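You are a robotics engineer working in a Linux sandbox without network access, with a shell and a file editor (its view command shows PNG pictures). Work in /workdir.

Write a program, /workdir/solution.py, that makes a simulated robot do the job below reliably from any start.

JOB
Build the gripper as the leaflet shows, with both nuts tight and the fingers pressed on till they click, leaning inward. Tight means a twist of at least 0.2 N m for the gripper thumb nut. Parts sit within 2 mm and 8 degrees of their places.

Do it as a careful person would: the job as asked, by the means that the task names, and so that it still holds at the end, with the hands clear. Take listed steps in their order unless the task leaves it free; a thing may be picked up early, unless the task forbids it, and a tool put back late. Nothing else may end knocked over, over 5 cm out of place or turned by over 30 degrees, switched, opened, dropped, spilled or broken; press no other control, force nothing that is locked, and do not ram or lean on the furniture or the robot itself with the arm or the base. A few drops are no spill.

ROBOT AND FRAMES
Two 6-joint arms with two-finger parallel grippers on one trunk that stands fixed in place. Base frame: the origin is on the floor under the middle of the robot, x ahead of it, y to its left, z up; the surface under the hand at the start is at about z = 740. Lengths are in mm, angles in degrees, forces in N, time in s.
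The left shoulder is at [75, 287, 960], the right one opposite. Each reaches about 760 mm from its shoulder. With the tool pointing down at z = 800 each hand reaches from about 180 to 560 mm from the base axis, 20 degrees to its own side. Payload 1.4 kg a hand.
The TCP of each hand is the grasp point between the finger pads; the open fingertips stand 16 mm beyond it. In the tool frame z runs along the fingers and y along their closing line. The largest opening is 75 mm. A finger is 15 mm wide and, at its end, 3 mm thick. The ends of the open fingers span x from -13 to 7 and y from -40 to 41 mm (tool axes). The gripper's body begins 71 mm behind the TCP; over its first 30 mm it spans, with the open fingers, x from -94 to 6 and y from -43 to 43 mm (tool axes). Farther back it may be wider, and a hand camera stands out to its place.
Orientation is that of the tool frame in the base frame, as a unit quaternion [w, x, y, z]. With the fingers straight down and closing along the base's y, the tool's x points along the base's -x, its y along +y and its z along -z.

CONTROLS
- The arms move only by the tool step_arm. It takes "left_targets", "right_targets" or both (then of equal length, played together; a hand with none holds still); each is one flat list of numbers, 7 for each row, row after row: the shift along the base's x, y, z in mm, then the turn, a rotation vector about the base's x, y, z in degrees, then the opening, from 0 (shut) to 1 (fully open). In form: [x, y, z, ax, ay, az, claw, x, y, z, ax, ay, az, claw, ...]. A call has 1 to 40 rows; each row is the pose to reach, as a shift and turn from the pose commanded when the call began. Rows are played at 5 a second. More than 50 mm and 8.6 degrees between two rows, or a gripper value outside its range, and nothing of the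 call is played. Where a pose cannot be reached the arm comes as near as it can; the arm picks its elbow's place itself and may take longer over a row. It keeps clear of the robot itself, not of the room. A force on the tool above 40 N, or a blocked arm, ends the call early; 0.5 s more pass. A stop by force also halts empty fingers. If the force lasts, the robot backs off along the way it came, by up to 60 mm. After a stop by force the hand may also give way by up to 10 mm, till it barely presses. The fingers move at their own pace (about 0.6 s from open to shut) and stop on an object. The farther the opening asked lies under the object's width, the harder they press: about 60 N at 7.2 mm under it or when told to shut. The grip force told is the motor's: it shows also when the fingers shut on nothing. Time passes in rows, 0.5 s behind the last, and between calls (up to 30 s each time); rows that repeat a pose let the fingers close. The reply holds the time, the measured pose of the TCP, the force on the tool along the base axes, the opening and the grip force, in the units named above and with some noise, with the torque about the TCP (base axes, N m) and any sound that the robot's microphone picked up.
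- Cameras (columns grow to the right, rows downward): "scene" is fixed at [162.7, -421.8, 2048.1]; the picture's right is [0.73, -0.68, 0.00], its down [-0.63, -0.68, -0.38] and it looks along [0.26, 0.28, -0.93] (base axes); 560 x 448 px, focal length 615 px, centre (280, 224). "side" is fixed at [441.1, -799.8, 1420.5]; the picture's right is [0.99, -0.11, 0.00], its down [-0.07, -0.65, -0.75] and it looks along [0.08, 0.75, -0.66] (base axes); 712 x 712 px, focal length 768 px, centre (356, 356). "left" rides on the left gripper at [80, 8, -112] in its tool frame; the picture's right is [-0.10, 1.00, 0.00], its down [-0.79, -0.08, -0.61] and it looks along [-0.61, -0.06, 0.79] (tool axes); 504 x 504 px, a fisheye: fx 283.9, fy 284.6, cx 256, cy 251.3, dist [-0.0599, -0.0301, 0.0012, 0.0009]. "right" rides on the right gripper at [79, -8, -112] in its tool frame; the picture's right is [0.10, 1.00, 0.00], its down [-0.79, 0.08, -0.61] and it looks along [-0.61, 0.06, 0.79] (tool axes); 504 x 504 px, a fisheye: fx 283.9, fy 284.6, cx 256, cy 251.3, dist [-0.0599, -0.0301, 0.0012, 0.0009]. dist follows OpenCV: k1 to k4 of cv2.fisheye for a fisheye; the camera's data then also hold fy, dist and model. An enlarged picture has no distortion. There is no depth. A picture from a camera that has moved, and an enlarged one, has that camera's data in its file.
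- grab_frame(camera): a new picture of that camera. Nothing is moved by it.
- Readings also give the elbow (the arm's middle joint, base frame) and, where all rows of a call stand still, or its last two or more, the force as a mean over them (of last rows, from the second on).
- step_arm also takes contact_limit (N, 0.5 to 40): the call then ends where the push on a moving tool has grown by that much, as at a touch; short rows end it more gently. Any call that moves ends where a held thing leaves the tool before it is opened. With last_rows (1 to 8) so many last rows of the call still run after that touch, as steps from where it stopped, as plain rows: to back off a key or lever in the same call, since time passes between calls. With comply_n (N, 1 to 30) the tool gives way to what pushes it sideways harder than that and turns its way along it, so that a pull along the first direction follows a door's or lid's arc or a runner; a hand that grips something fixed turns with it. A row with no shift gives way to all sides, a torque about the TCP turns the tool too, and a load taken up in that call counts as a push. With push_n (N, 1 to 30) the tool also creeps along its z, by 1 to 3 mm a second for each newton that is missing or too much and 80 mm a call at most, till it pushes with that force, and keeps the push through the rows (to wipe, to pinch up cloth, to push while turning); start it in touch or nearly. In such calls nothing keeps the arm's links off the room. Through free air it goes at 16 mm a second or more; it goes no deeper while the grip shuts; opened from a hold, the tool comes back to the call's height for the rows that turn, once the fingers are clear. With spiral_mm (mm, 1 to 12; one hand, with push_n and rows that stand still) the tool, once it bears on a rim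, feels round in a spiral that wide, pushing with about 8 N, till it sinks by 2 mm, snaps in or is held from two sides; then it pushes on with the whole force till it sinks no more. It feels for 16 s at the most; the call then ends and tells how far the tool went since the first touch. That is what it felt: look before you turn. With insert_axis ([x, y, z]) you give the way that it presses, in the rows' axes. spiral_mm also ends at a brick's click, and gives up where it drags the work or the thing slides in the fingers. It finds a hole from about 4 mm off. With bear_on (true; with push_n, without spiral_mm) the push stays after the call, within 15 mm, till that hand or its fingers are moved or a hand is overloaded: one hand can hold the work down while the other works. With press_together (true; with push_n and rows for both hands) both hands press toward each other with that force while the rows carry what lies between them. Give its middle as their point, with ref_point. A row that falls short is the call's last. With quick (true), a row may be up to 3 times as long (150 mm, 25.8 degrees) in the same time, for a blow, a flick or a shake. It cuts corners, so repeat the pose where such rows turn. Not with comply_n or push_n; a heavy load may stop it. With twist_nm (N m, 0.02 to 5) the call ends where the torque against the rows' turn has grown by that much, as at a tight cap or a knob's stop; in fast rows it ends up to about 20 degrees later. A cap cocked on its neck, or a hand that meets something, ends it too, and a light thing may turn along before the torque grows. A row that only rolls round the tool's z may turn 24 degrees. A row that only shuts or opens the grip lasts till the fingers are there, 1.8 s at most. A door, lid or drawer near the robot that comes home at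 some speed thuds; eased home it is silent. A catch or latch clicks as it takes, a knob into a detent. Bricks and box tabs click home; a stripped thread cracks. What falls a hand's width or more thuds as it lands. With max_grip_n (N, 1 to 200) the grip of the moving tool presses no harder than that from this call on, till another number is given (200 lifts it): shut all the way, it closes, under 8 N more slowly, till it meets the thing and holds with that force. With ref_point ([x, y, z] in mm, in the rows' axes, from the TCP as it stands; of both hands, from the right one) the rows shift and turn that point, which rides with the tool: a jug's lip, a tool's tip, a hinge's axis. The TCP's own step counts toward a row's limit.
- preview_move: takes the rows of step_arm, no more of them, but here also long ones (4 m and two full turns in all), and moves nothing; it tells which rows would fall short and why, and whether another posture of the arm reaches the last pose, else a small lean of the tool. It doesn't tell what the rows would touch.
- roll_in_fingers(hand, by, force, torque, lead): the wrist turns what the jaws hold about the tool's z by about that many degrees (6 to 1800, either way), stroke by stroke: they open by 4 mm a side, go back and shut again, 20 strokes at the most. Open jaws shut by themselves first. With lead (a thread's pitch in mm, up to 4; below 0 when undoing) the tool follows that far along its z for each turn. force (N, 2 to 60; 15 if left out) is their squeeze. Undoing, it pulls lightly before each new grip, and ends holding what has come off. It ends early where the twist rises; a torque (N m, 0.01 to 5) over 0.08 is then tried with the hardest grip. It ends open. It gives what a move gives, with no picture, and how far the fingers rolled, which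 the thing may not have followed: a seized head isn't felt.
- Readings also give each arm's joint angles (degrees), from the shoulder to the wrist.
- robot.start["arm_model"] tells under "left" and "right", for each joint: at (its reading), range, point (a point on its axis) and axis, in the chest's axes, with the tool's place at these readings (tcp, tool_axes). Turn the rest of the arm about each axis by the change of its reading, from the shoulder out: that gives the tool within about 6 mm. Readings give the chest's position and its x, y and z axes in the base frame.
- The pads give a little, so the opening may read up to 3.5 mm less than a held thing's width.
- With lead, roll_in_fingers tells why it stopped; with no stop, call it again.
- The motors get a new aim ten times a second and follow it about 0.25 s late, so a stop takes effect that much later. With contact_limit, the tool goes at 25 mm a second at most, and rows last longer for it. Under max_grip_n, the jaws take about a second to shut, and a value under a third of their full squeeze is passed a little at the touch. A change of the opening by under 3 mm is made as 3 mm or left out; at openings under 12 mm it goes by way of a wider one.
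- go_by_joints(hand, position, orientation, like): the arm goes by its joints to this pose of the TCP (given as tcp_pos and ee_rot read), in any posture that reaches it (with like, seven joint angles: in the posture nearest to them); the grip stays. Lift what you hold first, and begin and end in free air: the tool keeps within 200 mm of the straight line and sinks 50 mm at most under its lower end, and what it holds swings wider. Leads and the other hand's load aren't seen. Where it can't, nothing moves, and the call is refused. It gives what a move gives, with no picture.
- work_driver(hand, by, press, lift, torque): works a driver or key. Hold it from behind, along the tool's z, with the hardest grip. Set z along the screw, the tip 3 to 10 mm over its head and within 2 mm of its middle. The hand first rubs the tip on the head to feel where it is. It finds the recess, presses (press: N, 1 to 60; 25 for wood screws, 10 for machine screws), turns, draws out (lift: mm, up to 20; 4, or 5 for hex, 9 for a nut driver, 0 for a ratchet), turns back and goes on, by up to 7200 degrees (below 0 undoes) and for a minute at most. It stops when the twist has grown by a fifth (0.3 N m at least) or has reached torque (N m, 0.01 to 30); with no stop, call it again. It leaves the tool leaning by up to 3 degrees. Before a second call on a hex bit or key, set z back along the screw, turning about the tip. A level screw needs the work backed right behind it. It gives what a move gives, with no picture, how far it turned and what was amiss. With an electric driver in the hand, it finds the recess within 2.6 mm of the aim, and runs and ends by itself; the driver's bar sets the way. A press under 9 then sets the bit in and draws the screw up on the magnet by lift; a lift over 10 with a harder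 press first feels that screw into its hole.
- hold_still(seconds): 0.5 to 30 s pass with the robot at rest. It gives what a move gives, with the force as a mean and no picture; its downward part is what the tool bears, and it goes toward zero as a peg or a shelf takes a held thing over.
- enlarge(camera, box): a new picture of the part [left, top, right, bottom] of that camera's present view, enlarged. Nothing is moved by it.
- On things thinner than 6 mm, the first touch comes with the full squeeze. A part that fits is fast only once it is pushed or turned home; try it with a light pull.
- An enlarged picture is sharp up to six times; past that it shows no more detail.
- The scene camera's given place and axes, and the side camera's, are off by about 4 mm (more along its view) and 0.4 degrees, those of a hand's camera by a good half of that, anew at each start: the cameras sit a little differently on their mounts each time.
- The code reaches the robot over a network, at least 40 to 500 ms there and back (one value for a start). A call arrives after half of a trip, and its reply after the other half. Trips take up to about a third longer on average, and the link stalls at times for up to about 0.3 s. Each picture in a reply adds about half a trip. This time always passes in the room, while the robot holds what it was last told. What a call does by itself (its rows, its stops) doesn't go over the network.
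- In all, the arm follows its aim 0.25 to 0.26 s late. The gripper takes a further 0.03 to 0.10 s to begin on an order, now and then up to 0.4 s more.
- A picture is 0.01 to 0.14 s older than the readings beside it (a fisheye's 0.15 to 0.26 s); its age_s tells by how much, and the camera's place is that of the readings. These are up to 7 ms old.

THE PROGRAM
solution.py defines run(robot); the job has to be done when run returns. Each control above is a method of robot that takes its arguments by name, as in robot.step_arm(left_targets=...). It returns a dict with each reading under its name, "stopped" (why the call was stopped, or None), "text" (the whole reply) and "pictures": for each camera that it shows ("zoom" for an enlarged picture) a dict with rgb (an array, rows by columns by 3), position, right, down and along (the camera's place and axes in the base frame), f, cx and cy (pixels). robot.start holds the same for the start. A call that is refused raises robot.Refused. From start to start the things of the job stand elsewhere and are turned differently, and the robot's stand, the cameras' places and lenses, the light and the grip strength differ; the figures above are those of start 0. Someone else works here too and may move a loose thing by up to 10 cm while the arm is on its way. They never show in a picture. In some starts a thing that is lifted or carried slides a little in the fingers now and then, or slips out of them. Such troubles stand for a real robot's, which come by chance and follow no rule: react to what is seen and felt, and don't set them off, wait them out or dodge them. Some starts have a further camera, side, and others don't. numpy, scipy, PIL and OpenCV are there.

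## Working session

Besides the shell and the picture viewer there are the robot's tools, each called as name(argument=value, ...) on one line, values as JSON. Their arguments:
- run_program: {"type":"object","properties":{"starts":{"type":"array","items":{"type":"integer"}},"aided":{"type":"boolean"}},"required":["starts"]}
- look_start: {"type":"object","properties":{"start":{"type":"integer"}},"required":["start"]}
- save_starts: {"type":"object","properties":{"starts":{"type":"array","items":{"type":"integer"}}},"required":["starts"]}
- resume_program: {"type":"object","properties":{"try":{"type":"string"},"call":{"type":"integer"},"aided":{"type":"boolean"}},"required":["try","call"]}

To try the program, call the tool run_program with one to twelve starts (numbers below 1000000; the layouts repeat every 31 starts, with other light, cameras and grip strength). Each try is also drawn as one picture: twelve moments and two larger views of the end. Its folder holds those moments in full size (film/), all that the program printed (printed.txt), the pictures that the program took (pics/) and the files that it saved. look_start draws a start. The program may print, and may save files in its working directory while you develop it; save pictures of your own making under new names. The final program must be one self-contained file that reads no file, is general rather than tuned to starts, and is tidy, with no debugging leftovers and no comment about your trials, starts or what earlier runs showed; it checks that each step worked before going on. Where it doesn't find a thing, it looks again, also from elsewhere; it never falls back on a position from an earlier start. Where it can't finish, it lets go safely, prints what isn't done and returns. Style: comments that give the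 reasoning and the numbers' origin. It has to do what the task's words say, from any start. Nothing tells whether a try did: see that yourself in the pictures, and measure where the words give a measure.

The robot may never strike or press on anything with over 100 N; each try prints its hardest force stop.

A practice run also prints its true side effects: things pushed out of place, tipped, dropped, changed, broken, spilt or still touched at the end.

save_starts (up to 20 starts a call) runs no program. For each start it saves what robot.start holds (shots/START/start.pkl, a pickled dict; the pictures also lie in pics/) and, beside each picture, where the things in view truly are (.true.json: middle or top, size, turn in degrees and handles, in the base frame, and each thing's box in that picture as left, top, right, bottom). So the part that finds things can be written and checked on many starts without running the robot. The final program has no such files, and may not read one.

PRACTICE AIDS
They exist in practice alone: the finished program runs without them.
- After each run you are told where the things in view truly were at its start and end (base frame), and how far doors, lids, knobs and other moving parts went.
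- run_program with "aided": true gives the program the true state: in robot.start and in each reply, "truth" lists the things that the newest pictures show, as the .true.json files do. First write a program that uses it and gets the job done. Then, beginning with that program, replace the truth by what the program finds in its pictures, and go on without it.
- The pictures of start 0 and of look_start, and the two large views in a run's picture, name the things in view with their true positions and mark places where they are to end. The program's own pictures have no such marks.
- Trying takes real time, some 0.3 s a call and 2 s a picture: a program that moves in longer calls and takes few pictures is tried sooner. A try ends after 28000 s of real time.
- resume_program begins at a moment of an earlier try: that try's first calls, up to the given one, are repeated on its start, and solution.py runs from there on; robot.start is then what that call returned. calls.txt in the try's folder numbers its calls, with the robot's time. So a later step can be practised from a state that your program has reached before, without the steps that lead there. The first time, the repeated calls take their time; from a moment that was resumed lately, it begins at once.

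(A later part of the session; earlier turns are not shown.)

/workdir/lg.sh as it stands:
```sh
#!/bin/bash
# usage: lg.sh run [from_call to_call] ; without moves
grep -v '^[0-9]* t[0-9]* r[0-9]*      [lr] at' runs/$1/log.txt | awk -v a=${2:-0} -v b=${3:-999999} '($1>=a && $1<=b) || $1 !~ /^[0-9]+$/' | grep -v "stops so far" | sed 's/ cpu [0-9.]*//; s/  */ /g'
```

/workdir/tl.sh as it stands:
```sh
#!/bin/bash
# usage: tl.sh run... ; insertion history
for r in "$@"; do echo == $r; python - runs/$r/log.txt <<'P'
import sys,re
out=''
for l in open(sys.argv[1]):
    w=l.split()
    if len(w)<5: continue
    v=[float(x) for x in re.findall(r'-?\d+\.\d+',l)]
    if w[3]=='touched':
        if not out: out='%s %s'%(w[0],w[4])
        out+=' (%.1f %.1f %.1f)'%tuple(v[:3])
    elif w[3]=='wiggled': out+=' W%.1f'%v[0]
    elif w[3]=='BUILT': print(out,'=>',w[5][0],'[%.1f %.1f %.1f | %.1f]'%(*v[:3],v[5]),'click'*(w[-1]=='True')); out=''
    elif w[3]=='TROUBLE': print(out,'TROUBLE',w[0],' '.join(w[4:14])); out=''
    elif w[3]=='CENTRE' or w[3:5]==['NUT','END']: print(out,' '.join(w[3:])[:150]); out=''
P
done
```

run_program(starts=[1009,1010,1012,1013,1014,1016])

```text
start 1009: the program ran to its end; ended at 2281 s after 1760 calls; force stops 0; side effects: none; picture: runs/035_start1009/film.png
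truly, at the start (base frame, mm): gripper body middle [460.0, -10.0, 784.0], turned 132.0 degrees; servo motor middle [545.0, 180.0, 770.0], turned -90.0 degrees; guide frame middle [618.0, 245.0, 752.0], turned -90.0 degrees; brass pinion middle [541.0, 255.0, 749.0], turned -99.0 degrees; slotted cover middle [622.0, -245.0, 755.0], turned -90.0 degrees; brass spacer middle [545.0, 325.0, 750.0], turned -90.0 degrees; toothed slider middle [479.0, 266.0, 759.0], turned -90.0 degrees; rubber fingertip middle [489.0, -142.0, 757.0], turned -64.0 degrees; brass spacer middle [477.0, 325.0, 750.0], turned -90.0 degrees; toothed slider middle [454.0, 164.0, 759.0], turned -35.0 degrees; rubber fingertip middle [510.0, -285.0, 757.0], turned 81.0 degrees; gripper thumb nut middle [543.0, -338.0, 751.0], turned -123.0 degrees; gripper finger middle [526.0, -210.0, 754.0], turned 68.0 degrees; gripper thumb nut middle [564.0, -269.0, 751.0], turned 91.0 degrees; gripper finger middle [568.0, -178.0, 754.0], turned -40.0 degrees; gripper finger tray middle [550.0, -245.0, 746.0], turned -90.0 degrees
truly, at the end (base frame, mm): gripper body middle [302.0, -2.0, 784.0], turned 63.0 degrees; servo motor middle [298.0, -11.0, 782.0], turned 63.0 degrees; guide frame middle [302.0, -2.0, 801.0], turned -117.0 degrees; brass pinion middle [302.0, -2.0, 803.0], turned 175.0 degrees; slotted cover middle [302.0, -2.0, 812.0], turned 63.0 degrees; brass spacer middle [273.0, -61.0, 786.0], turned -7.0 degrees; toothed slider middle [307.0, -8.0, 814.0], turned -117.0 degrees; rubber fingertip middle [295.0, -17.0, 865.0], turned -117.0 degrees; brass spacer middle [332.0, 57.0, 786.0], turned -129.0 degrees; toothed slider middle [298.0, 6.0, 814.0], turned 63.0 degrees; rubber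 fingertip middle [311.0, 15.0, 865.0], turned 64.0 degrees; gripper thumb nut middle [332.0, 57.0, 822.0], turned -84.0 degrees; gripper finger middle [292.0, -23.0, 844.0], turned -117.0 degrees; gripper thumb nut middle [272.0, -61.0, 822.0], turned 117.0 degrees; gripper finger middle [313.0, 20.0, 844.0], turned 63.0 degrees; gripper finger tray middle [550.0, -245.0, 746.0], turned -90.0 degrees
it slipped out of the fingers
it slipped out of the fingers
The gripper is built.
calls 1760 real 3200 cpu 102

start 1010: the program ran to its end; ended at 1944 s after 1356 calls; force stops 0; side effects: none; picture: runs/035_start1010/film.png
truly, at the start (base frame, mm): gripper body middle [510.0, 48.0, 784.0], turned -169.0 degrees; servo motor middle [545.0, 180.0, 770.0], turned -90.0 degrees; guide frame middle [618.0, 245.0, 752.0], turned -90.0 degrees; brass pinion middle [545.0, 243.0, 749.0], turned -90.0 degrees; slotted cover middle [622.0, -245.0, 755.0], turned -90.0 degrees; brass spacer middle [545.0, 325.0, 750.0], turned -90.0 degrees; toothed slider middle [479.0, 266.0, 759.0], turned -90.0 degrees; rubber fingertip middle [520.0, -271.0, 757.0], turned -87.0 degrees; brass spacer middle [477.0, 325.0, 750.0], turned -90.0 degrees; toothed slider middle [479.0, 178.0, 759.0], turned -90.0 degrees; rubber fingertip middle [488.0, -226.0, 757.0], turned 67.0 degrees; gripper thumb nut middle [545.0, -320.0, 751.0], turned -90.0 degrees; gripper finger middle [556.0, -167.0, 754.0], turned 110.0 degrees; gripper thumb nut middle [477.0, -320.0, 751.0], turned -90.0 degrees; gripper finger middle [462.0, -153.0, 754.0], turned -48.0 degrees; gripper drive tray middle [550.0, 245.0, 746.0], turned -90.0 degrees
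truly, at the end (base frame, mm): gripper body middle [289.0, 3.0, 784.0], turned 41.0 degrees; servo motor middle [281.0, -3.0, 782.0], turned 41.0 degrees; guide frame middle [289.0, 3.0, 801.0], turned -139.0 degrees; brass pinion middle [289.0, 4.0, 803.0], turned 163.0 degrees; slotted cover middle [289.0, 3.0, 812.0], turned -139.0 degrees; brass spacer middle [239.0, -40.0, 786.0], turned 64.0 degrees; toothed slider middle [292.0, -3.0, 814.0], turned -139.0 degrees; rubber fingertip middle [520.0, -271.0, 757.0], turned -87.0 degrees; brass spacer middle [338.0, 47.0, 786.0], turned 161.0 degrees; toothed slider middle [286.0, 10.0, 814.0], turned 41.0 degrees; rubber fingertip middle [488.0, -226.0, 757.0], turned 67.0 degrees; gripper thumb nut middle [239.0, -40.0, 822.0], turned -91.0 degrees; gripper finger middle [505.0, -94.0, 748.0], turned -175.0 degrees; gripper thumb nut middle [339.0, 47.0, 822.0], turned 4.0 degrees; gripper finger middle [305.0, 18.0, 844.0], turned 41.0 degrees; gripper drive tray middle [550.0, 245.0, 746.0], turned -90.0 degrees
it slipped out of the fingers
neither hand can take the finger
neither hand can take the finger
neither hand can take the finger
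neither hand can take the finger
neither hand can take the finger
Not done: finger 2, tip 1, tip 2, centring the sliders
calls 1356 real 2396 cpu 89

start 1012: the program ran to its end; ended at 1976 s after 1550 calls; force stops 0; side effects: none; picture: runs/035_start1012/film.png
truly, at the start (base frame, mm): gripper body middle [543.0, 16.0, 784.0], turned -52.0 degrees; servo motor middle [532.0, 158.0, 770.0], turned 16.0 degrees; guide frame middle [618.0, 245.0, 752.0], turned -90.0 degrees; brass pinion middle [545.0, 243.0, 749.0], turned -90.0 degrees; slotted cover middle [622.0, -245.0, 755.0], turned -90.0 degrees; brass spacer middle [545.0, 325.0, 750.0], turned -90.0 degrees; toothed slider middle [479.0, 266.0, 759.0], turned -90.0 degrees; rubber fingertip middle [519.0, -215.0, 757.0], turned 165.0 degrees; brass spacer middle [477.0, 325.0, 750.0], turned -90.0 degrees; toothed slider middle [459.0, 188.0, 759.0], turned 9.0 degrees; rubber fingertip middle [521.0, -331.0, 757.0], turned -73.0 degrees; gripper thumb nut middle [562.0, -344.0, 751.0], turned -164.0 degrees; gripper finger middle [549.0, -286.0, 754.0], turned -122.0 degrees; gripper thumb nut middle [487.0, -278.0, 751.0], turned -14.0 degrees; gripper finger middle [467.0, -153.0, 754.0], turned -129.0 degrees; gripper finger tray middle [550.0, -245.0, 746.0], turned -90.0 degrees
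truly, at the end (base frame, mm): gripper body middle [317.0, 4.0, 784.0], turned -95.0 degrees; servo motor middle [318.0, 14.0, 782.0], turned -95.0 degrees; guide frame middle [317.0, 4.0, 801.0], turned -95.0 degrees; brass pinion middle [317.0, 3.0, 803.0], turned 175.0 degrees; slotted cover middle [317.0, 4.0, 812.0], turned 85.0 degrees; brass spacer middle [323.0, 69.0, 786.0], turned 180.0 degrees; toothed slider middle [311.0, 8.0, 814.0], turned 84.0 degrees; rubber fingertip middle [316.0, -15.0, 865.0], turned -95.0 degrees; brass spacer middle [311.0, -61.0, 786.0], turned -84.0 degrees; toothed slider middle [324.0, -2.0, 814.0], turned -95.0 degrees; rubber fingertip middle [319.0, 21.0, 865.0], turned -96.0 degrees; gripper thumb nut middle [323.0, 70.0, 822.0], turned -123.0 degrees; gripper finger middle [315.0, -20.0, 844.0], turned -95.0 degrees; gripper thumb nut middle [311.0, -62.0, 822.0], turned 100.0 degrees; gripper finger middle [320.0, 26.0, 844.0], turned 84.0 degrees; gripper finger tray middle [550.0, -245.0, 746.0], turned -90.0 degrees
The gripper is built.
calls 1550 real 2644 cpu 78

start 1013: the program ran to its end; ended at 1726 s after 1598 calls; force stops 0; side effects: none; picture: runs/035_start1013/film.png
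truly, at the start (base frame, mm): gripper body middle [542.0, -22.0, 784.0], turned -5.0 degrees; servo motor middle [528.0, 154.0, 770.0], turned -110.0 degrees; guide frame middle [618.0, 245.0, 752.0], turned -90.0 degrees; brass pinion middle [545.0, 243.0, 749.0], turned -90.0 degrees; slotted cover middle [622.0, -245.0, 755.0], turned -90.0 degrees; brass spacer middle [545.0, 325.0, 750.0], turned -90.0 degrees; toothed slider middle [479.0, 266.0, 759.0], turned -90.0 degrees; rubber fingertip middle [552.0, -299.0, 757.0], turned 126.0 degrees; brass spacer middle [477.0, 325.0, 750.0], turned -90.0 degrees; toothed slider middle [479.0, 178.0, 759.0], turned -90.0 degrees; rubber fingertip middle [495.0, -195.0, 757.0], turned -162.0 degrees; gripper thumb nut middle [455.0, -192.0, 751.0], turned -152.0 degrees; gripper finger middle [545.0, -177.0, 772.0], turned -90.0 degrees; gripper thumb nut middle [489.0, -341.0, 751.0], turned -17.0 degrees; gripper finger middle [506.0, -151.0, 754.0], turned 89.0 degrees; gripper drive tray middle [550.0, 245.0, 746.0], turned -90.0 degrees
truly, at the end (base frame, mm): gripper body middle [315.0, -4.0, 784.0], turned -100.0 degrees; servo motor middle [317.0, 6.0, 782.0], turned -100.0 degrees; guide frame middle [315.0, -4.0, 801.0], turned -101.0 degrees; brass pinion middle [315.0, -4.0, 803.0], turned 102.0 degrees; slotted cover middle [315.0, -4.0, 812.0], turned 79.0 degrees; brass spacer middle [327.0, 61.0, 786.0], turned 177.0 degrees; toothed slider middle [321.0, -9.0, 814.0], turned -100.0 degrees; rubber fingertip middle [318.0, 14.0, 865.0], turned -102.0 degrees; brass spacer middle [304.0, -69.0, 786.0], turned -132.0 degrees; toothed slider middle [309.0, 1.0, 814.0], turned 79.0 degrees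; rubber fingertip middle [312.0, -22.0, 865.0], turned -100.0 degrees; gripper thumb nut middle [327.0, 61.0, 822.0], turned -29.0 degrees; gripper finger middle [311.0, -27.0, 844.0], turned -100.0 degrees; gripper thumb nut middle [303.0, -69.0, 822.0], turned 20.0 degrees; gripper finger middle [320.0, 19.0, 844.0], turned 79.0 degrees; gripper finger tray middle [550.0, -245.0, 746.0], turned -90.0 degrees
something is in the left hand's way
it slipped out of the fingers
The gripper is built.
calls 1598 real 2402 cpu 81

start 1014: the program ran to its end; ended at 1654 s after 1457 calls; force stops 8, the hardest at 47 N; side effects: none; picture: runs/035_start1014/film.png
truly, at the start (base frame, mm): gripper body middle [539.0, -47.0, 784.0], turned 51.0 degrees; servo motor middle [552.0, 104.0, 770.0], turned -134.0 degrees; guide frame middle [618.0, 195.0, 752.0], turned -90.0 degrees; brass pinion middle [535.0, 234.0, 749.0], turned -87.0 degrees; slotted cover middle [622.0, -295.0, 755.0], turned -90.0 degrees; brass spacer middle [545.0, 275.0, 750.0], turned -90.0 degrees; toothed slider middle [479.0, 216.0, 759.0], turned -90.0 degrees; rubber fingertip middle [488.0, -202.0, 757.0], turned 133.0 degrees; brass spacer middle [477.0, 275.0, 750.0], turned -90.0 degrees; toothed slider middle [479.0, 128.0, 759.0], turned -90.0 degrees; rubber fingertip middle [440.0, -196.0, 757.0], turned -147.0 degrees; gripper thumb nut middle [486.0, -390.0, 751.0], turned 23.0 degrees; gripper finger middle [542.0, -239.0, 754.0], turned -131.0 degrees; gripper thumb nut middle [442.0, -241.0, 751.0], turned 10.0 degrees; gripper finger middle [490.0, -253.0, 754.0], turned -2.0 degrees; gripper finger tray middle [550.0, -295.0, 746.0], turned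 -90.0 degrees
truly, at the end (base frame, mm): gripper body middle [321.0, -6.0, 784.0], turned 81.0 degrees; guide frame middle [321.0, -6.0, 801.0], turned -99.0 degrees; slotted cover middle [321.0, -7.0, 812.0], turned 81.0 degrees; brass spacer middle [311.0, -72.0, 786.0], turned -150.0 degrees; toothed slider middle [315.0, -1.0, 814.0], turned 81.0 degrees; rubber fingertip middle [357.0, -119.0, 754.0], turned 121.0 degrees; toothed slider middle [327.0, -13.0, 814.0], turned -100.0 degrees; rubber fingertip middle [270.0, -134.0, 746.0], turned -153.0 degrees; gripper thumb nut middle [332.0, 59.0, 822.0], turned 66.0 degrees; gripper finger middle [435.0, -106.0, 754.0], turned -106.0 degrees; gripper thumb nut middle [311.0, -72.0, 822.0], turned -173.0 degrees; gripper finger middle [308.0, -173.0, 756.0], turned -39.0 degrees
the pinion isn't where it was
it slipped out of the fingers
the finger isn't where it was
the left arm was stopped: stopped in row 38 (left hand): the force on the tool passed its limit at 40 N (the readings are from after the stop); the commanded pose is now the measured one
the left arm was stopped: stopped in row 40 (left hand): the force on the tool passed its limit at 40 N (the readings are from after the stop); the commanded pose is now the measured one
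  (the left arm was stopped: stopped in row 8 (left hand): the force on the tool passed its limit at 40 N (the readings are from after the stop); the commanded pose is now the measured one)
the left arm was stopped: stopped in row 8 (left hand): the force on the tool passed its limit at 43 N (the readings are from after the stop); the commanded pose is now the measured one
  (the left arm doesn't reach there)
the left arm was stopped: stopped in row 40 (left hand): the force on the tool passed its limit at 40 N (the readings are from after the stop); the commanded pose is now the measured one
  (the left arm was stopped: stopped in row 8 (left hand): the force on the tool passed its limit at 40 N (the readings are from after the stop); the commanded pose is now the measured one)
the left arm was stopped: stopped in row 9 (left hand): the force on the tool passed its limit at 47 N (the readings are from after the stop); the commanded pose is now the measured one
  (the left arm was stopped: stopped in row 11 (left hand): the force on the tool passed its limit at 40 N (the readings are from after the stop); the commanded pose is now the measured one)
  (the left arm doesn't reach there)
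Not done: finger 1, finger 2, tip 1, tip 2, centring the sliders
calls 1456 real 2146 cpu 110

start 1016: the program ran to its end; ended at 1840 s after 1517 calls; force stops 0; side effects: none; picture: runs/035_start1016/film.png
truly, at the start (base frame, mm): gripper body middle [529.0, -22.0, 784.0], turned -153.0 degrees; servo motor middle [545.0, 180.0, 770.0], turned -90.0 degrees; guide frame middle [618.0, 245.0, 752.0], turned -90.0 degrees; brass pinion middle [545.0, 243.0, 749.0], turned -90.0 degrees; slotted cover middle [622.0, -245.0, 755.0], turned -90.0 degrees; brass spacer middle [545.0, 325.0, 750.0], turned -90.0 degrees; toothed slider middle [479.0, 266.0, 759.0], turned -90.0 degrees; rubber fingertip middle [547.0, -279.0, 757.0], turned -145.0 degrees; brass spacer middle [477.0, 325.0, 750.0], turned -90.0 degrees; toothed slider middle [479.0, 178.0, 759.0], turned -90.0 degrees; rubber fingertip middle [531.0, -153.0, 757.0], turned 96.0 degrees; gripper thumb nut middle [545.0, -320.0, 751.0], turned -90.0 degrees; gripper finger middle [516.0, -188.0, 754.0], turned 141.0 degrees; gripper thumb nut middle [563.0, -240.0, 751.0], turned 86.0 degrees; gripper finger middle [477.0, -177.0, 772.0], turned -90.0 degrees; gripper drive tray middle [550.0, 245.0, 746.0], turned -90.0 degrees
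truly, at the end (base frame, mm): gripper body middle [326.0, -4.0, 784.0], turned -92.0 degrees; servo motor middle [326.0, 5.0, 782.0], turned -92.0 degrees; guide frame middle [326.0, -5.0, 801.0], turned -92.0 degrees; brass pinion middle [326.0, -5.0, 803.0], turned -159.0 degrees; slotted cover middle [326.0, -5.0, 812.0], turned -92.0 degrees; brass spacer middle [328.0, 61.0, 786.0], turned -169.0 degrees; toothed slider middle [333.0, -10.0, 814.0], turned -91.0 degrees; rubber fingertip middle [327.0, 13.0, 865.0], turned -92.0 degrees; brass spacer middle [324.0, -71.0, 786.0], turned -166.0 degrees; toothed slider middle [319.0, -1.0, 814.0], turned 88.0 degrees; rubber fingertip middle [326.0, -23.0, 865.0], turned 89.0 degrees; gripper thumb nut middle [324.0, -70.0, 822.0], turned -39.0 degrees; gripper finger middle [327.0, 18.0, 844.0], turned 88.0 degrees; gripper thumb nut middle [328.0, 62.0, 822.0], turned 135.0 degrees; gripper finger middle [326.0, -29.0, 844.0], turned -90.0 degrees; gripper finger tray middle [550.0, -245.0, 746.0], turned -90.0 degrees
The gripper is built.
calls 1517 real 2663 cpu 79
```

```bash
cd /workdir; ./tl.sh 035_start1009 035_start1010 035_start1012 035_start1013 035_start1014 035_start1016 | cut -c1-330
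```

```text
== 035_start1009
168 servo (-0.1 1.3 24.0) W7.7 (-0.3 -0.2 0.5) => T [0.0 0.2 -0.0 | 0.3] 
250 spacer (0.6 0.1 -0.5) => T [-0.0 0.2 -0.0 | 0.1] 
320 spacer (-0.4 -0.0 -0.5) => T [-0.2 0.1 0.0 | -0.0] 
438 frame (-0.1 -0.2 1.3) => T [0.0 -0.1 0.0 | -0.0] 
504 pinion (0.6 -0.5 -0.5) => T [0.1 -0.2 0.0 | 0.2] 
568 slider (1.1 -0.9 -0.8) => T [0.3 -0.3 0.1 | 0.0] 
635 slider (-0.4 0.8 -0.1) => T [-0.3 0.5 -0.1 | 0.2] 
 TROUBLE 714 it slipped out of the fingers
 TROUBLE 755 it slipped out of the fingers
830 cover (0.1 -0.5 2.3) => T [0.2 0.6 0.3 | -0.3] 
892 nut (-0.9 0.3 -4.1) NUT END [0.18 0.20 -8.67] 2224.87 body [300.59 -6.90] 63.06
1062 nut (-0.1 -0.0 0.5) NUT END [-0.06 -0.02 -6.39] 2191.68 body [299.89 -6.76] 62.04
1287 finger (0.9 0.9 -0.3) => T [0.3 0.3 0.1 | -0.3] click
1446 finger (0.1 0.8 14.0) W0.2 (1.7 1.9 14.3) W0.1 (1.6 1.1 14.4) W0.0 (0.2 1.6 14.8) W0.2 (1.8 1.1 15.3) W-0.1 (0.1 0.2 14.9) W-0.2 (0.8 2.1 2.0) => T [1.2 1.4 0.3 | -0.1] click
1661 tip (0.5 -0.5 -1.5) => T [-0.3 0.5 0.0 | 0.8] 
1738 tip (0.1 -0.2 -0.9) => T [0.1 0.1 0.1 | -0.0] 
 CENTRE 0.16 [array([ 18.2 , 0.07, 111.72]), array([-18.12, -0.21, 112.12])]
== 035_start1010
160 servo (0.0 0.3 1.1) => T [0.1 0.3 0.0 | -0.3] 
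223 spacer (0.1 -0.3 0.1) => T [-0.2 -0.1 -0.0 | 0.1] 
298 spacer (-0.2 -1.6 -0.8) => T [-0.1 -0.4 0.1 | 0.1] 
410 frame (0.4 -0.3 -0.1) => T [-0.0 -0.1 -0.0 | -0.1] 
470 pinion (1.3 -0.7 -1.4) => T [0.1 -0.1 0.0 | 0.1] 
530 slider (0.2 0.3 10.3) W1.2 (0.0 -0.9 0.4) => T [-0.2 -0.2 0.1 | -0.2] 
617 slider (-1.6 0.8 9.6) W9.1 (-0.7 1.4 -0.5) => T [-0.5 1.4 -0.2 | 0.2] 
729 cover (-0.3 -0.1 0.0) => T [-0.1 -0.1 -0.0 | 0.1] 
787 nut (-0.1 0.4 -0.3) NUT END [0.09 0.15 -7.18] 2234.91 body [294.44 7.71] 51.46
961 nut (0.1 -0.5 -0.1) NUT END [-0.18 -0.09 -8.03] 2200.44 body [291.99 4.57] 41.75
1217 finger (-0.1 0.3 0.6) => T [-0.4 -0.3 -0.1 | 0.2] click
 TROUBLE 1258 it slipped out of the fingers
 TROUBLE 1276 neither hand can take the finger
 TROUBLE 1292 neither hand can take the finger
 TROUBLE 1308 neither hand can take the finger
 TROUBLE 1324 neither hand can take the finger
 TROUBLE 1340 neither hand can take the finger
== 035_start1012
182 servo (-0.3 0.0 0.5) => T [-0.0 0.3 -0.1 | -0.4] 
253 spacer (0.6 0.3 -0.1) => T [-0.2 0.1 -0.0 | 0.0] 
328 spacer (0.9 -0.1 0.2) => T [0.3 0.1 0.1 | 0.0] 
450 frame (0.9 -0.1 0.5) => T [0.0 -0.1 0.0 | 0.1] 
506 pinion (0.3 0.3 -0.2) => T [0.1 0.2 0.0 | -0.1] 
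570 slider (-0.5 0.1 0.0) => T [0.3 0.0 0.0 | 0.6] 
622 slider (-0.1 1.1 10.5) W0.7 (0.2 -1.6 -0.4) => T [-0.0 -0.8 0.3 | -0.2] 
757 cover (0.5 0.1 3.5) => T [-0.1 1.1 0.4 | -0.0] 
812 nut (0.0 -0.5 0.4) NUT END [-0.01 -0.01 -6.96] 2199.67 body [309.10 2.31] -94.27
970 nut (-0.3 0.7 0.5) NUT END [0.05 0.56 -5.38] 2043.67 body [306.10 1.58] -96.75
1193 finger (-0.5 -0.1 0.0) => T [-0.1 -0.6 -0.2 | 0.0] click
1370 finger (0.5 1.9 0.7) => T [0.3 0.7 0.1 | 0.0] click
1454 tip (0.4 1.0 -2.6) => T [-0.1 -0.2 -0.2 | 0.2] 
1526 tip (0.3 0.2 3.1) => T [-0.0 0.1 -0.0 | -0.1] 
 CENTRE 0.01 [array([ 18.52, 0.21, 111.65]), array([-17.51, 0.39, 112.09])]
== 035_start1013
167 servo (0.0 1.3 1.9) => T [0.0 0.2 -0.0 | 0.1] 
241 spacer (1.9 0.1 -0.6) => T [0.0 0.2 0.0 | -0.1] 
307 spacer (0.1 0.0 0.3) => T [-0.3 0.2 -0.1 | 0.1] 
419 frame (0.1 -0.6 16.9) W16.0 (-0.2 0.1 0.3) => T [-0.1 -0.2 0.0 | -0.1] 
 TROUBLE 454 something is in the left hand's way
 TROUBLE 510 it slipped out of the fingers
589 pinion (0.4 -0.5 -0.1) => T [-0.2 -0.0 -0.0 | -0.1] 
653 slider (0.3 -1.6 -0.6) => T [-0.0 -0.8 0.1 | -0.2] 
707 slider (0.2 -1.3 9.4) W0.2 (0.5 -0.5 9.2) W0.3 (0.3 -1.4 0.0) => T [0.3 -0.8 0.2 | -0.3] 
855 cover (-0.4 0.1 -0.2) => T [-0.2 0.1 0.1 | 0.0] 
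912 nut (-0.6 -0.1 -1.0) NUT END [-0.02 -0.00 -7.38] 2196.43 body [318.89 -5.63] -95.30
1070 nut (-0.4 0.2 -0.4) NUT END [-0.01 0.28 -6.60] 2189.98 body [313.82 -3.80] -100.38
1244 finger (0.2 1.0 -0.4) => T [0.1 -0.1 -0.1 | 0.1] click
1418 finger (-0.5 -0.3 1.9) => T [-0.2 -0.1 -0.0 | 0.0] click
1495 tip (0.2 1.0 4.0) => T [0.2 -0.2 -0.0 | 0.4] 
1577 tip (1.1 1.0 5.3) => T [0.0 0.2 0.1 | -0.9] 
 CENTRE 0.07 [array([ 18.89, 0.08, 111.92]), array([-17.25, -0.31, 111.72])]
== 035_start1014
178 servo (0.2 0.1 6.1) W-0.3 (0.2 -0.0 6.3) => T [0.2 0.1 0.0 | -0.0] 
261 spacer (-0.0 0.5 0.0) => T [-0.5 0.2 -0.1 | 0.0] 
332 spacer (1.3 0.6 -0.6) => T [-0.2 0.1 -0.1 | -0.1] 
451 frame (0.1 0.4 0.0) => T [0.0 0.0 0.0 | -0.0] 
 TROUBLE 461 the pinion isn't where it was
540 pinion (0.9 -0.4 -0.9) => T [-1.1 0.8 -0.3 | -0.1] 
597 slider (0.3 2.6 12.3) W9.1 (0.7 0.9 1.4) => T [0.2 0.5 -0.1 | -0.6] 
666 slider (0.2 -0.3 -0.6) => T [-0.0 -0.1 0.0 | -0.2] 
 TROUBLE 739 it slipped out of the fingers
812 cover (0.2 -0.7 3.6) => T [0.2 -0.2 4.3 | 0.1] 
 => T [0.1 -0.3 4.2 | 0.1] 
850 cover (-0.1 0.0 1.7) => T [0.0 -0.2 0.0 | -0.1] 
914 nut (-0.0 -0.0 -0.1) NUT END [0.08 0.10 -7.64] 2209.85 body [314.10 -5.02] 83.52
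1077 nut (-1.1 -0.7 0.7) NUT END [0.02 -0.08 -7.60] 2408.70 body [314.87 -7.42] 80.53
 TROUBLE 1262 the finger isn't where it was
 TROUBLE 1324 the left arm was stopped: stopped in row 38 (left
 TROUBLE 1380 the left arm was stopped: stopped in row 40 (left
 TROUBLE 1389 the left arm was stopped: stopped in row 8 (left
 TROUBLE 1443 the left arm was stopped: stopped in row 40 (left
 TROUBLE 1452 the left arm was stopped: stopped in row 9 (left
== 035_start1016
167 servo (-0.5 0.2 -0.3) => T [0.1 0.2 -0.0 | -0.3] 
236 spacer (-0.4 -0.9 -0.7) => T [-0.2 -0.1 0.0 | 0.1] 
308 spacer (2.0 -0.8 -1.1) => T [-0.8 0.7 -0.2 | -0.0] 
424 frame (0.5 -0.4 0.0) => T [-0.0 -0.1 0.0 | 0.0] 
487 pinion (0.1 -0.4 -0.6) => T [-0.2 -0.1 -0.0 | -0.2] 
549 slider (0.6 -0.1 -0.5) => T [0.1 0.2 -0.0 | -0.0] 
614 slider (0.6 0.7 0.4) => T [0.3 0.4 -0.1 | -0.9] 
721 cover (-0.1 -0.3 -0.3) => T [-0.3 -0.2 -0.0 | -0.1] 
782 nut (-0.2 -0.2 -0.1) NUT END [0.01 -0.00 -6.95] 2197.56 body [313.02 -11.14] -92.14
941 nut (0.1 0.4 0.1) NUT END [-0.00 0.22 -7.08] 2216.41 body [312.31 -10.52] -92.70
1121 finger (-0.4 -1.9 12.4) W-0.0 (-0.7 -0.3 -1.2) => T [-0.2 -1.9 -0.1 | 0.6] click
1313 finger (-0.3 -0.8 0.8) => T [-0.2 -0.1 -0.2 | 0.2] click
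1391 tip (-0.0 0.4 -1.2) => T [0.3 0.0 -0.0 | 0.3] 
1460 tip (-0.8 -1.2 18.7) W0.4 (-0.2 -0.4 18.1) W6.2 (0.1 0.4 -2.5) => T [0.2 0.3 0.1 | 0.2] 
 CENTRE 0.13 [array([ 18.59, 0.26, 111.77]), array([-17.67, 0.6 , 111.69])]
```

```bash
cd /workdir && ./lg.sh 035_start1014 1195 1345 | grep -v "hyp\|patch" | cut -c1-230
```

```text
1195 t1285 r1753 CHECKPOINT 1195 stroke
1199 t1288 r1756 m293 body +9 q 0.67 n 184 d [0.28 0.02 0.12 0.02 -0.00 -0.71] sd [0.23 0.24 0.23] sw -0.1%
1199 t1288 r1756 m294 nut +0 q 0.76 n 86 d [0.05 0.07 -0.30 -0.03 0.04 0.02] sd [0.22 0.13 0.39] sw -1.1%
1203 t1292 r1760 NUT [0.01 -0.08 -7.06] body [314.02 -6.12] 81.38 24.70
1204 t1296 r1771 stroke False 2329.66 0.08 [-2.30 -2.30 0.70]
1204 t1296 r1771 CHECKPOINT 1204 stroke
1208 t1300 r1774 m295 body +9 q 0.66 n 193 d [0.51 -0.40 0.12 0.02 -0.05 -0.30] sd [0.23 0.24 0.23] sw -0.1%
1208 t1300 r1774 m296 nut +0 q 0.75 n 86 d [0.02 -0.03 -0.26 -0.03 0.03 0.01] sd [0.22 0.14 0.39] sw -1.1%
1211 t1303 r1777 NUT [0.02 -0.08 -7.30] body [314.45 -6.55] 81.09 24.20
1212 t1304 r1779 more 2330.93 0.10 [-1.20 -2.10 1.00]
1213 t1305 r1781 more 2334.18 0.07 [-3.70 -7.30 0.80]
1214 t1305 r1783 more 2337.42 0.11 [-3.40 -4.60 -0.40]
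1215 t1306 r1785 more 2340.28 0.11 [-0.40 -3.40 0.40]
1216 t1307 r1787 more 2343.39 0.11 [-1.20 -2.40 0.20]
1217 t1308 r1788 more 2346.20 0.08 [-2.40 -4.60 0.70]
1218 t1308 r1790 more 2349.36 0.11 [-1.10 -4.70 0.80]
1219 t1309 r1792 more 2352.48 0.09 [-2.70 -4.50 -0.30]
1220 t1310 r1794 more 2355.00 0.05 [0.00 -0.90 0.40]
1221 t1311 r1797 more 2357.75 0.13 [-3.90 -7.20 1.70]
1222 t1312 r1799 more 2360.77 0.10 [-1.00 -3.20 0.30]
1223 t1313 r1801 more 2363.25 0.12 [-1.10 -3.60 0.80]
1224 t1313 r1803 more 2366.47 0.10 [-2.00 -2.80 0.40]
1225 t1314 r1805 more 2369.14 0.15 [-2.70 -2.30 0.90]
1226 t1315 r1807 more 2372.43 0.12 [-2.90 -4.30 -0.10]
1227 t1316 r1809 more 2375.33 0.14 [-3.90 -5.40 1.00]
1228 t1316 r1811 CHECKPOINT 1228 stroke
1232 t1320 r1814 m297 body +9 q 0.67 n 180 d [-0.05 -0.23 -0.36 -0.02 0.03 0.10] sd [0.23 0.23 0.24] sw -0.1%
1232 t1320 r1814 m298 nut +0 q 0.78 n 70 d [0.08 0.11 -0.50 -0.05 0.03 0.03] sd [0.22 0.13 0.39] sw -1.1%
1237 t1324 r1818 NUT [0.02 -0.08 -7.71] body [314.64 -6.45] 81.22 24.70
1238 t1329 r1828 STOP stopped in row 8 (right hand): the torque grew by the amount asked; the commanded pose is now the measured one
1238 t1329 r1828 stroke True 2393.84 -0.06 [0.90 0.50 0.10]
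1238 t1329 r1828 CHECKPOINT 1238 stroke
1242 t1332 r1831 m299 body +9 q 0.66 n 164 d [-0.73 -0.61 -0.30 -0.11 0.08 -0.05] sd [0.23 0.24 0.24] sw -0.1%
1242 t1332 r1831 m300 nut +0 q 0.79 n 69 d [-0.04 0.07 -0.13 -0.02 0.04 -0.01] sd [0.21 0.13 0.39] sw -1.1%
1246 t1336 r1835 NUT [0.01 -0.09 -7.86] body [314.09 -6.79] 81.16 24.20
1247 t1337 r1836 more 2395.03 0.19 [-2.50 -2.40 0.80]
1248 t1338 r1838 more 2397.52 0.29 [-0.80 -1.00 2.60]
1249 t1338 r1840 more 2400.26 0.44 [-0.30 0.60 2.90]
1250 t1339 r1842 more 2402.97 0.38 [-0.40 -1.40 1.10]
1251 t1340 r1844 more 2405.81 0.45 [-2.10 -4.10 1.50]
1252 t1341 r1846 more 2408.70 0.55 [-1.10 -4.20 1.10]
1259 t1346 r1852 m301 body +9 q 0.68 n 207 d [0.93 -0.57 0.32 0.02 -0.06 -0.66] sd [0.23 0.24 0.24] sw -0.1%
1259 t1346 r1852 m302 nut +0 q 0.75 n 87 d [0.08 0.10 0.28 0.08 0.02 0.02] sd [0.19 0.16 0.42] sw -1.1%
1259 t1346 r1852 NUT END [0.02 -0.08 -7.60] 2408.70 body [314.87 -7.42] 80.53
1259 t1346 r1852 CHECKPOINT 1259 step 11 finger 1
1259 t1346 r1853 PLAN finger right cost 20.09 width 6.00 goal None tilt 40.02 50.00
1262 t1353 r1858 m303 finger +0 q 0.06 n 267 NONE d [0.00 0.00 0.00 0.00 0.00 0.00] sd [1.02 0.97 0.88] sw 1.0%
1262 t1353 r1858 TROUBLE the finger isn't where it was
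1262 t1353 r1858 CHECKPOINT 1262 trouble
1271 t1367 r1866 m304 tray +0 q 0.75 n 451 d [0.01 0.00 0.00 0.00 0.00 -0.00] sd [0.13 0.09 0.40] sw 0.5%
1272 t1367 r1867 m305 tray +0 q 0.08 n 451 NONE d [0.00 0.00 0.00 0.00 0.00 0.00] sd [0.16 0.17 0.49] sw 0.5%
1273 t1367 r1868 m306 body +10 q 0.68 n 281 d [-0.05 0.07 0.37 -0.04 0.00 0.05] sd [0.13 0.15 0.61] sw -0.1%
1274 t1367 r1868 m307 finger +0 q 0.08 n 269 NONE d [0.00 0.00 0.00 0.00 0.00 0.00] sd [0.63 0.60 2.18] sw 0.0%
1275 t1367 r1869 m308 tip +0 q 0.04 n 68 NONE d [0.00 0.00 0.00 0.00 0.00 0.00] sd [0.73 0.75 3.03] sw 0.2%
1276 t1367 r1869 m309 tip +0 q 0.04 n 68 NONE d [0.00 0.00 0.00 0.00 0.00 0.00] sd [0.74 0.86 3.75] sw -1.8%
1278 t1367 r1871 m310 tray +0 q 0.20 n 362 NONE d [0.00 0.00 0.00 0.00 0.00 0.00] sd [15.15 15.06 0.58] sw 0.6%
1280 t1367 r1873 m311 tray +0 q 0.65 n 489 d [2.81 -11.23 6.22 0.20 0.12 0.15] sd [0.15 0.47 0.57] sw 0.6%
1294 t1367 r1884 m312 tip +0 q 0.63 n 130 d [0.07 0.07 0.06 -0.02 0.03 -0.03] sd [0.18 0.47 2.65] sw 0.0%
1294 t1367 r1884 FOUND tip 1.10 [250.90 -140.46 746.55] [1.00 0.00 -0.00] 36.08
1294 t1367 r1884 m313 tip +0 q 0.74 n 31 d [2.59 1.76 -0.01 -0.05 -0.02 -0.37] sd [0.43 0.51 3.59] sw -1.2%
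1294 t1367 r1884 FOUND tip 1.31 [354.68 -118.15 740.00] [-0.00 0.00 1.00] 119.87
1324 t1437 r1939 STOP stopped in row 38 (left hand): the force on the tool passed its limit at 40 N (the readings are from after the stop); the commanded pose is now the measured one
1324 t1437 r1939 TROUBLE the left arm was stopped: stopped in row 38 (left hand): the force on the tool passed its limit at 40 N (the readings are from after the stop); the commanded pose is now the measured one
1324 t1437 r1939 CHECKPOINT 1324 trouble
1334 t1465 r1954 m314 tray +0 q 0.75 n 451 d [0.00 0.00 0.00 0.00 0.00 -0.00] sd [0.12 0.08 0.36] sw 0.5%
1335 t1465 r1955 m315 tray +0 q 0.71 n 451 d [-4.54 2.07 0.01 0.04 0.02 -0.32] sd [0.21 0.16 0.51] sw 0.5%
1336 t1465 r1955 m316 body +10 q 0.69 n 281 d [0.02 -0.02 0.21 -0.01 0.02 -0.01] sd [0.10 0.11 0.55] sw -0.1%
1337 t1465 r1956 m317 tip +0 q 0.64 n 130 d [-0.04 0.01 0.04 -0.02 0.02 0.02] sd [0.14 0.42 2.37] sw 0.0%
1338 t1465 r1957 m318 tip +0 q 0.73 n 31 d [0.02 0.10 -0.01 -0.03 -0.02 0.29] sd [0.40 0.47 3.44] sw -0.7%
```

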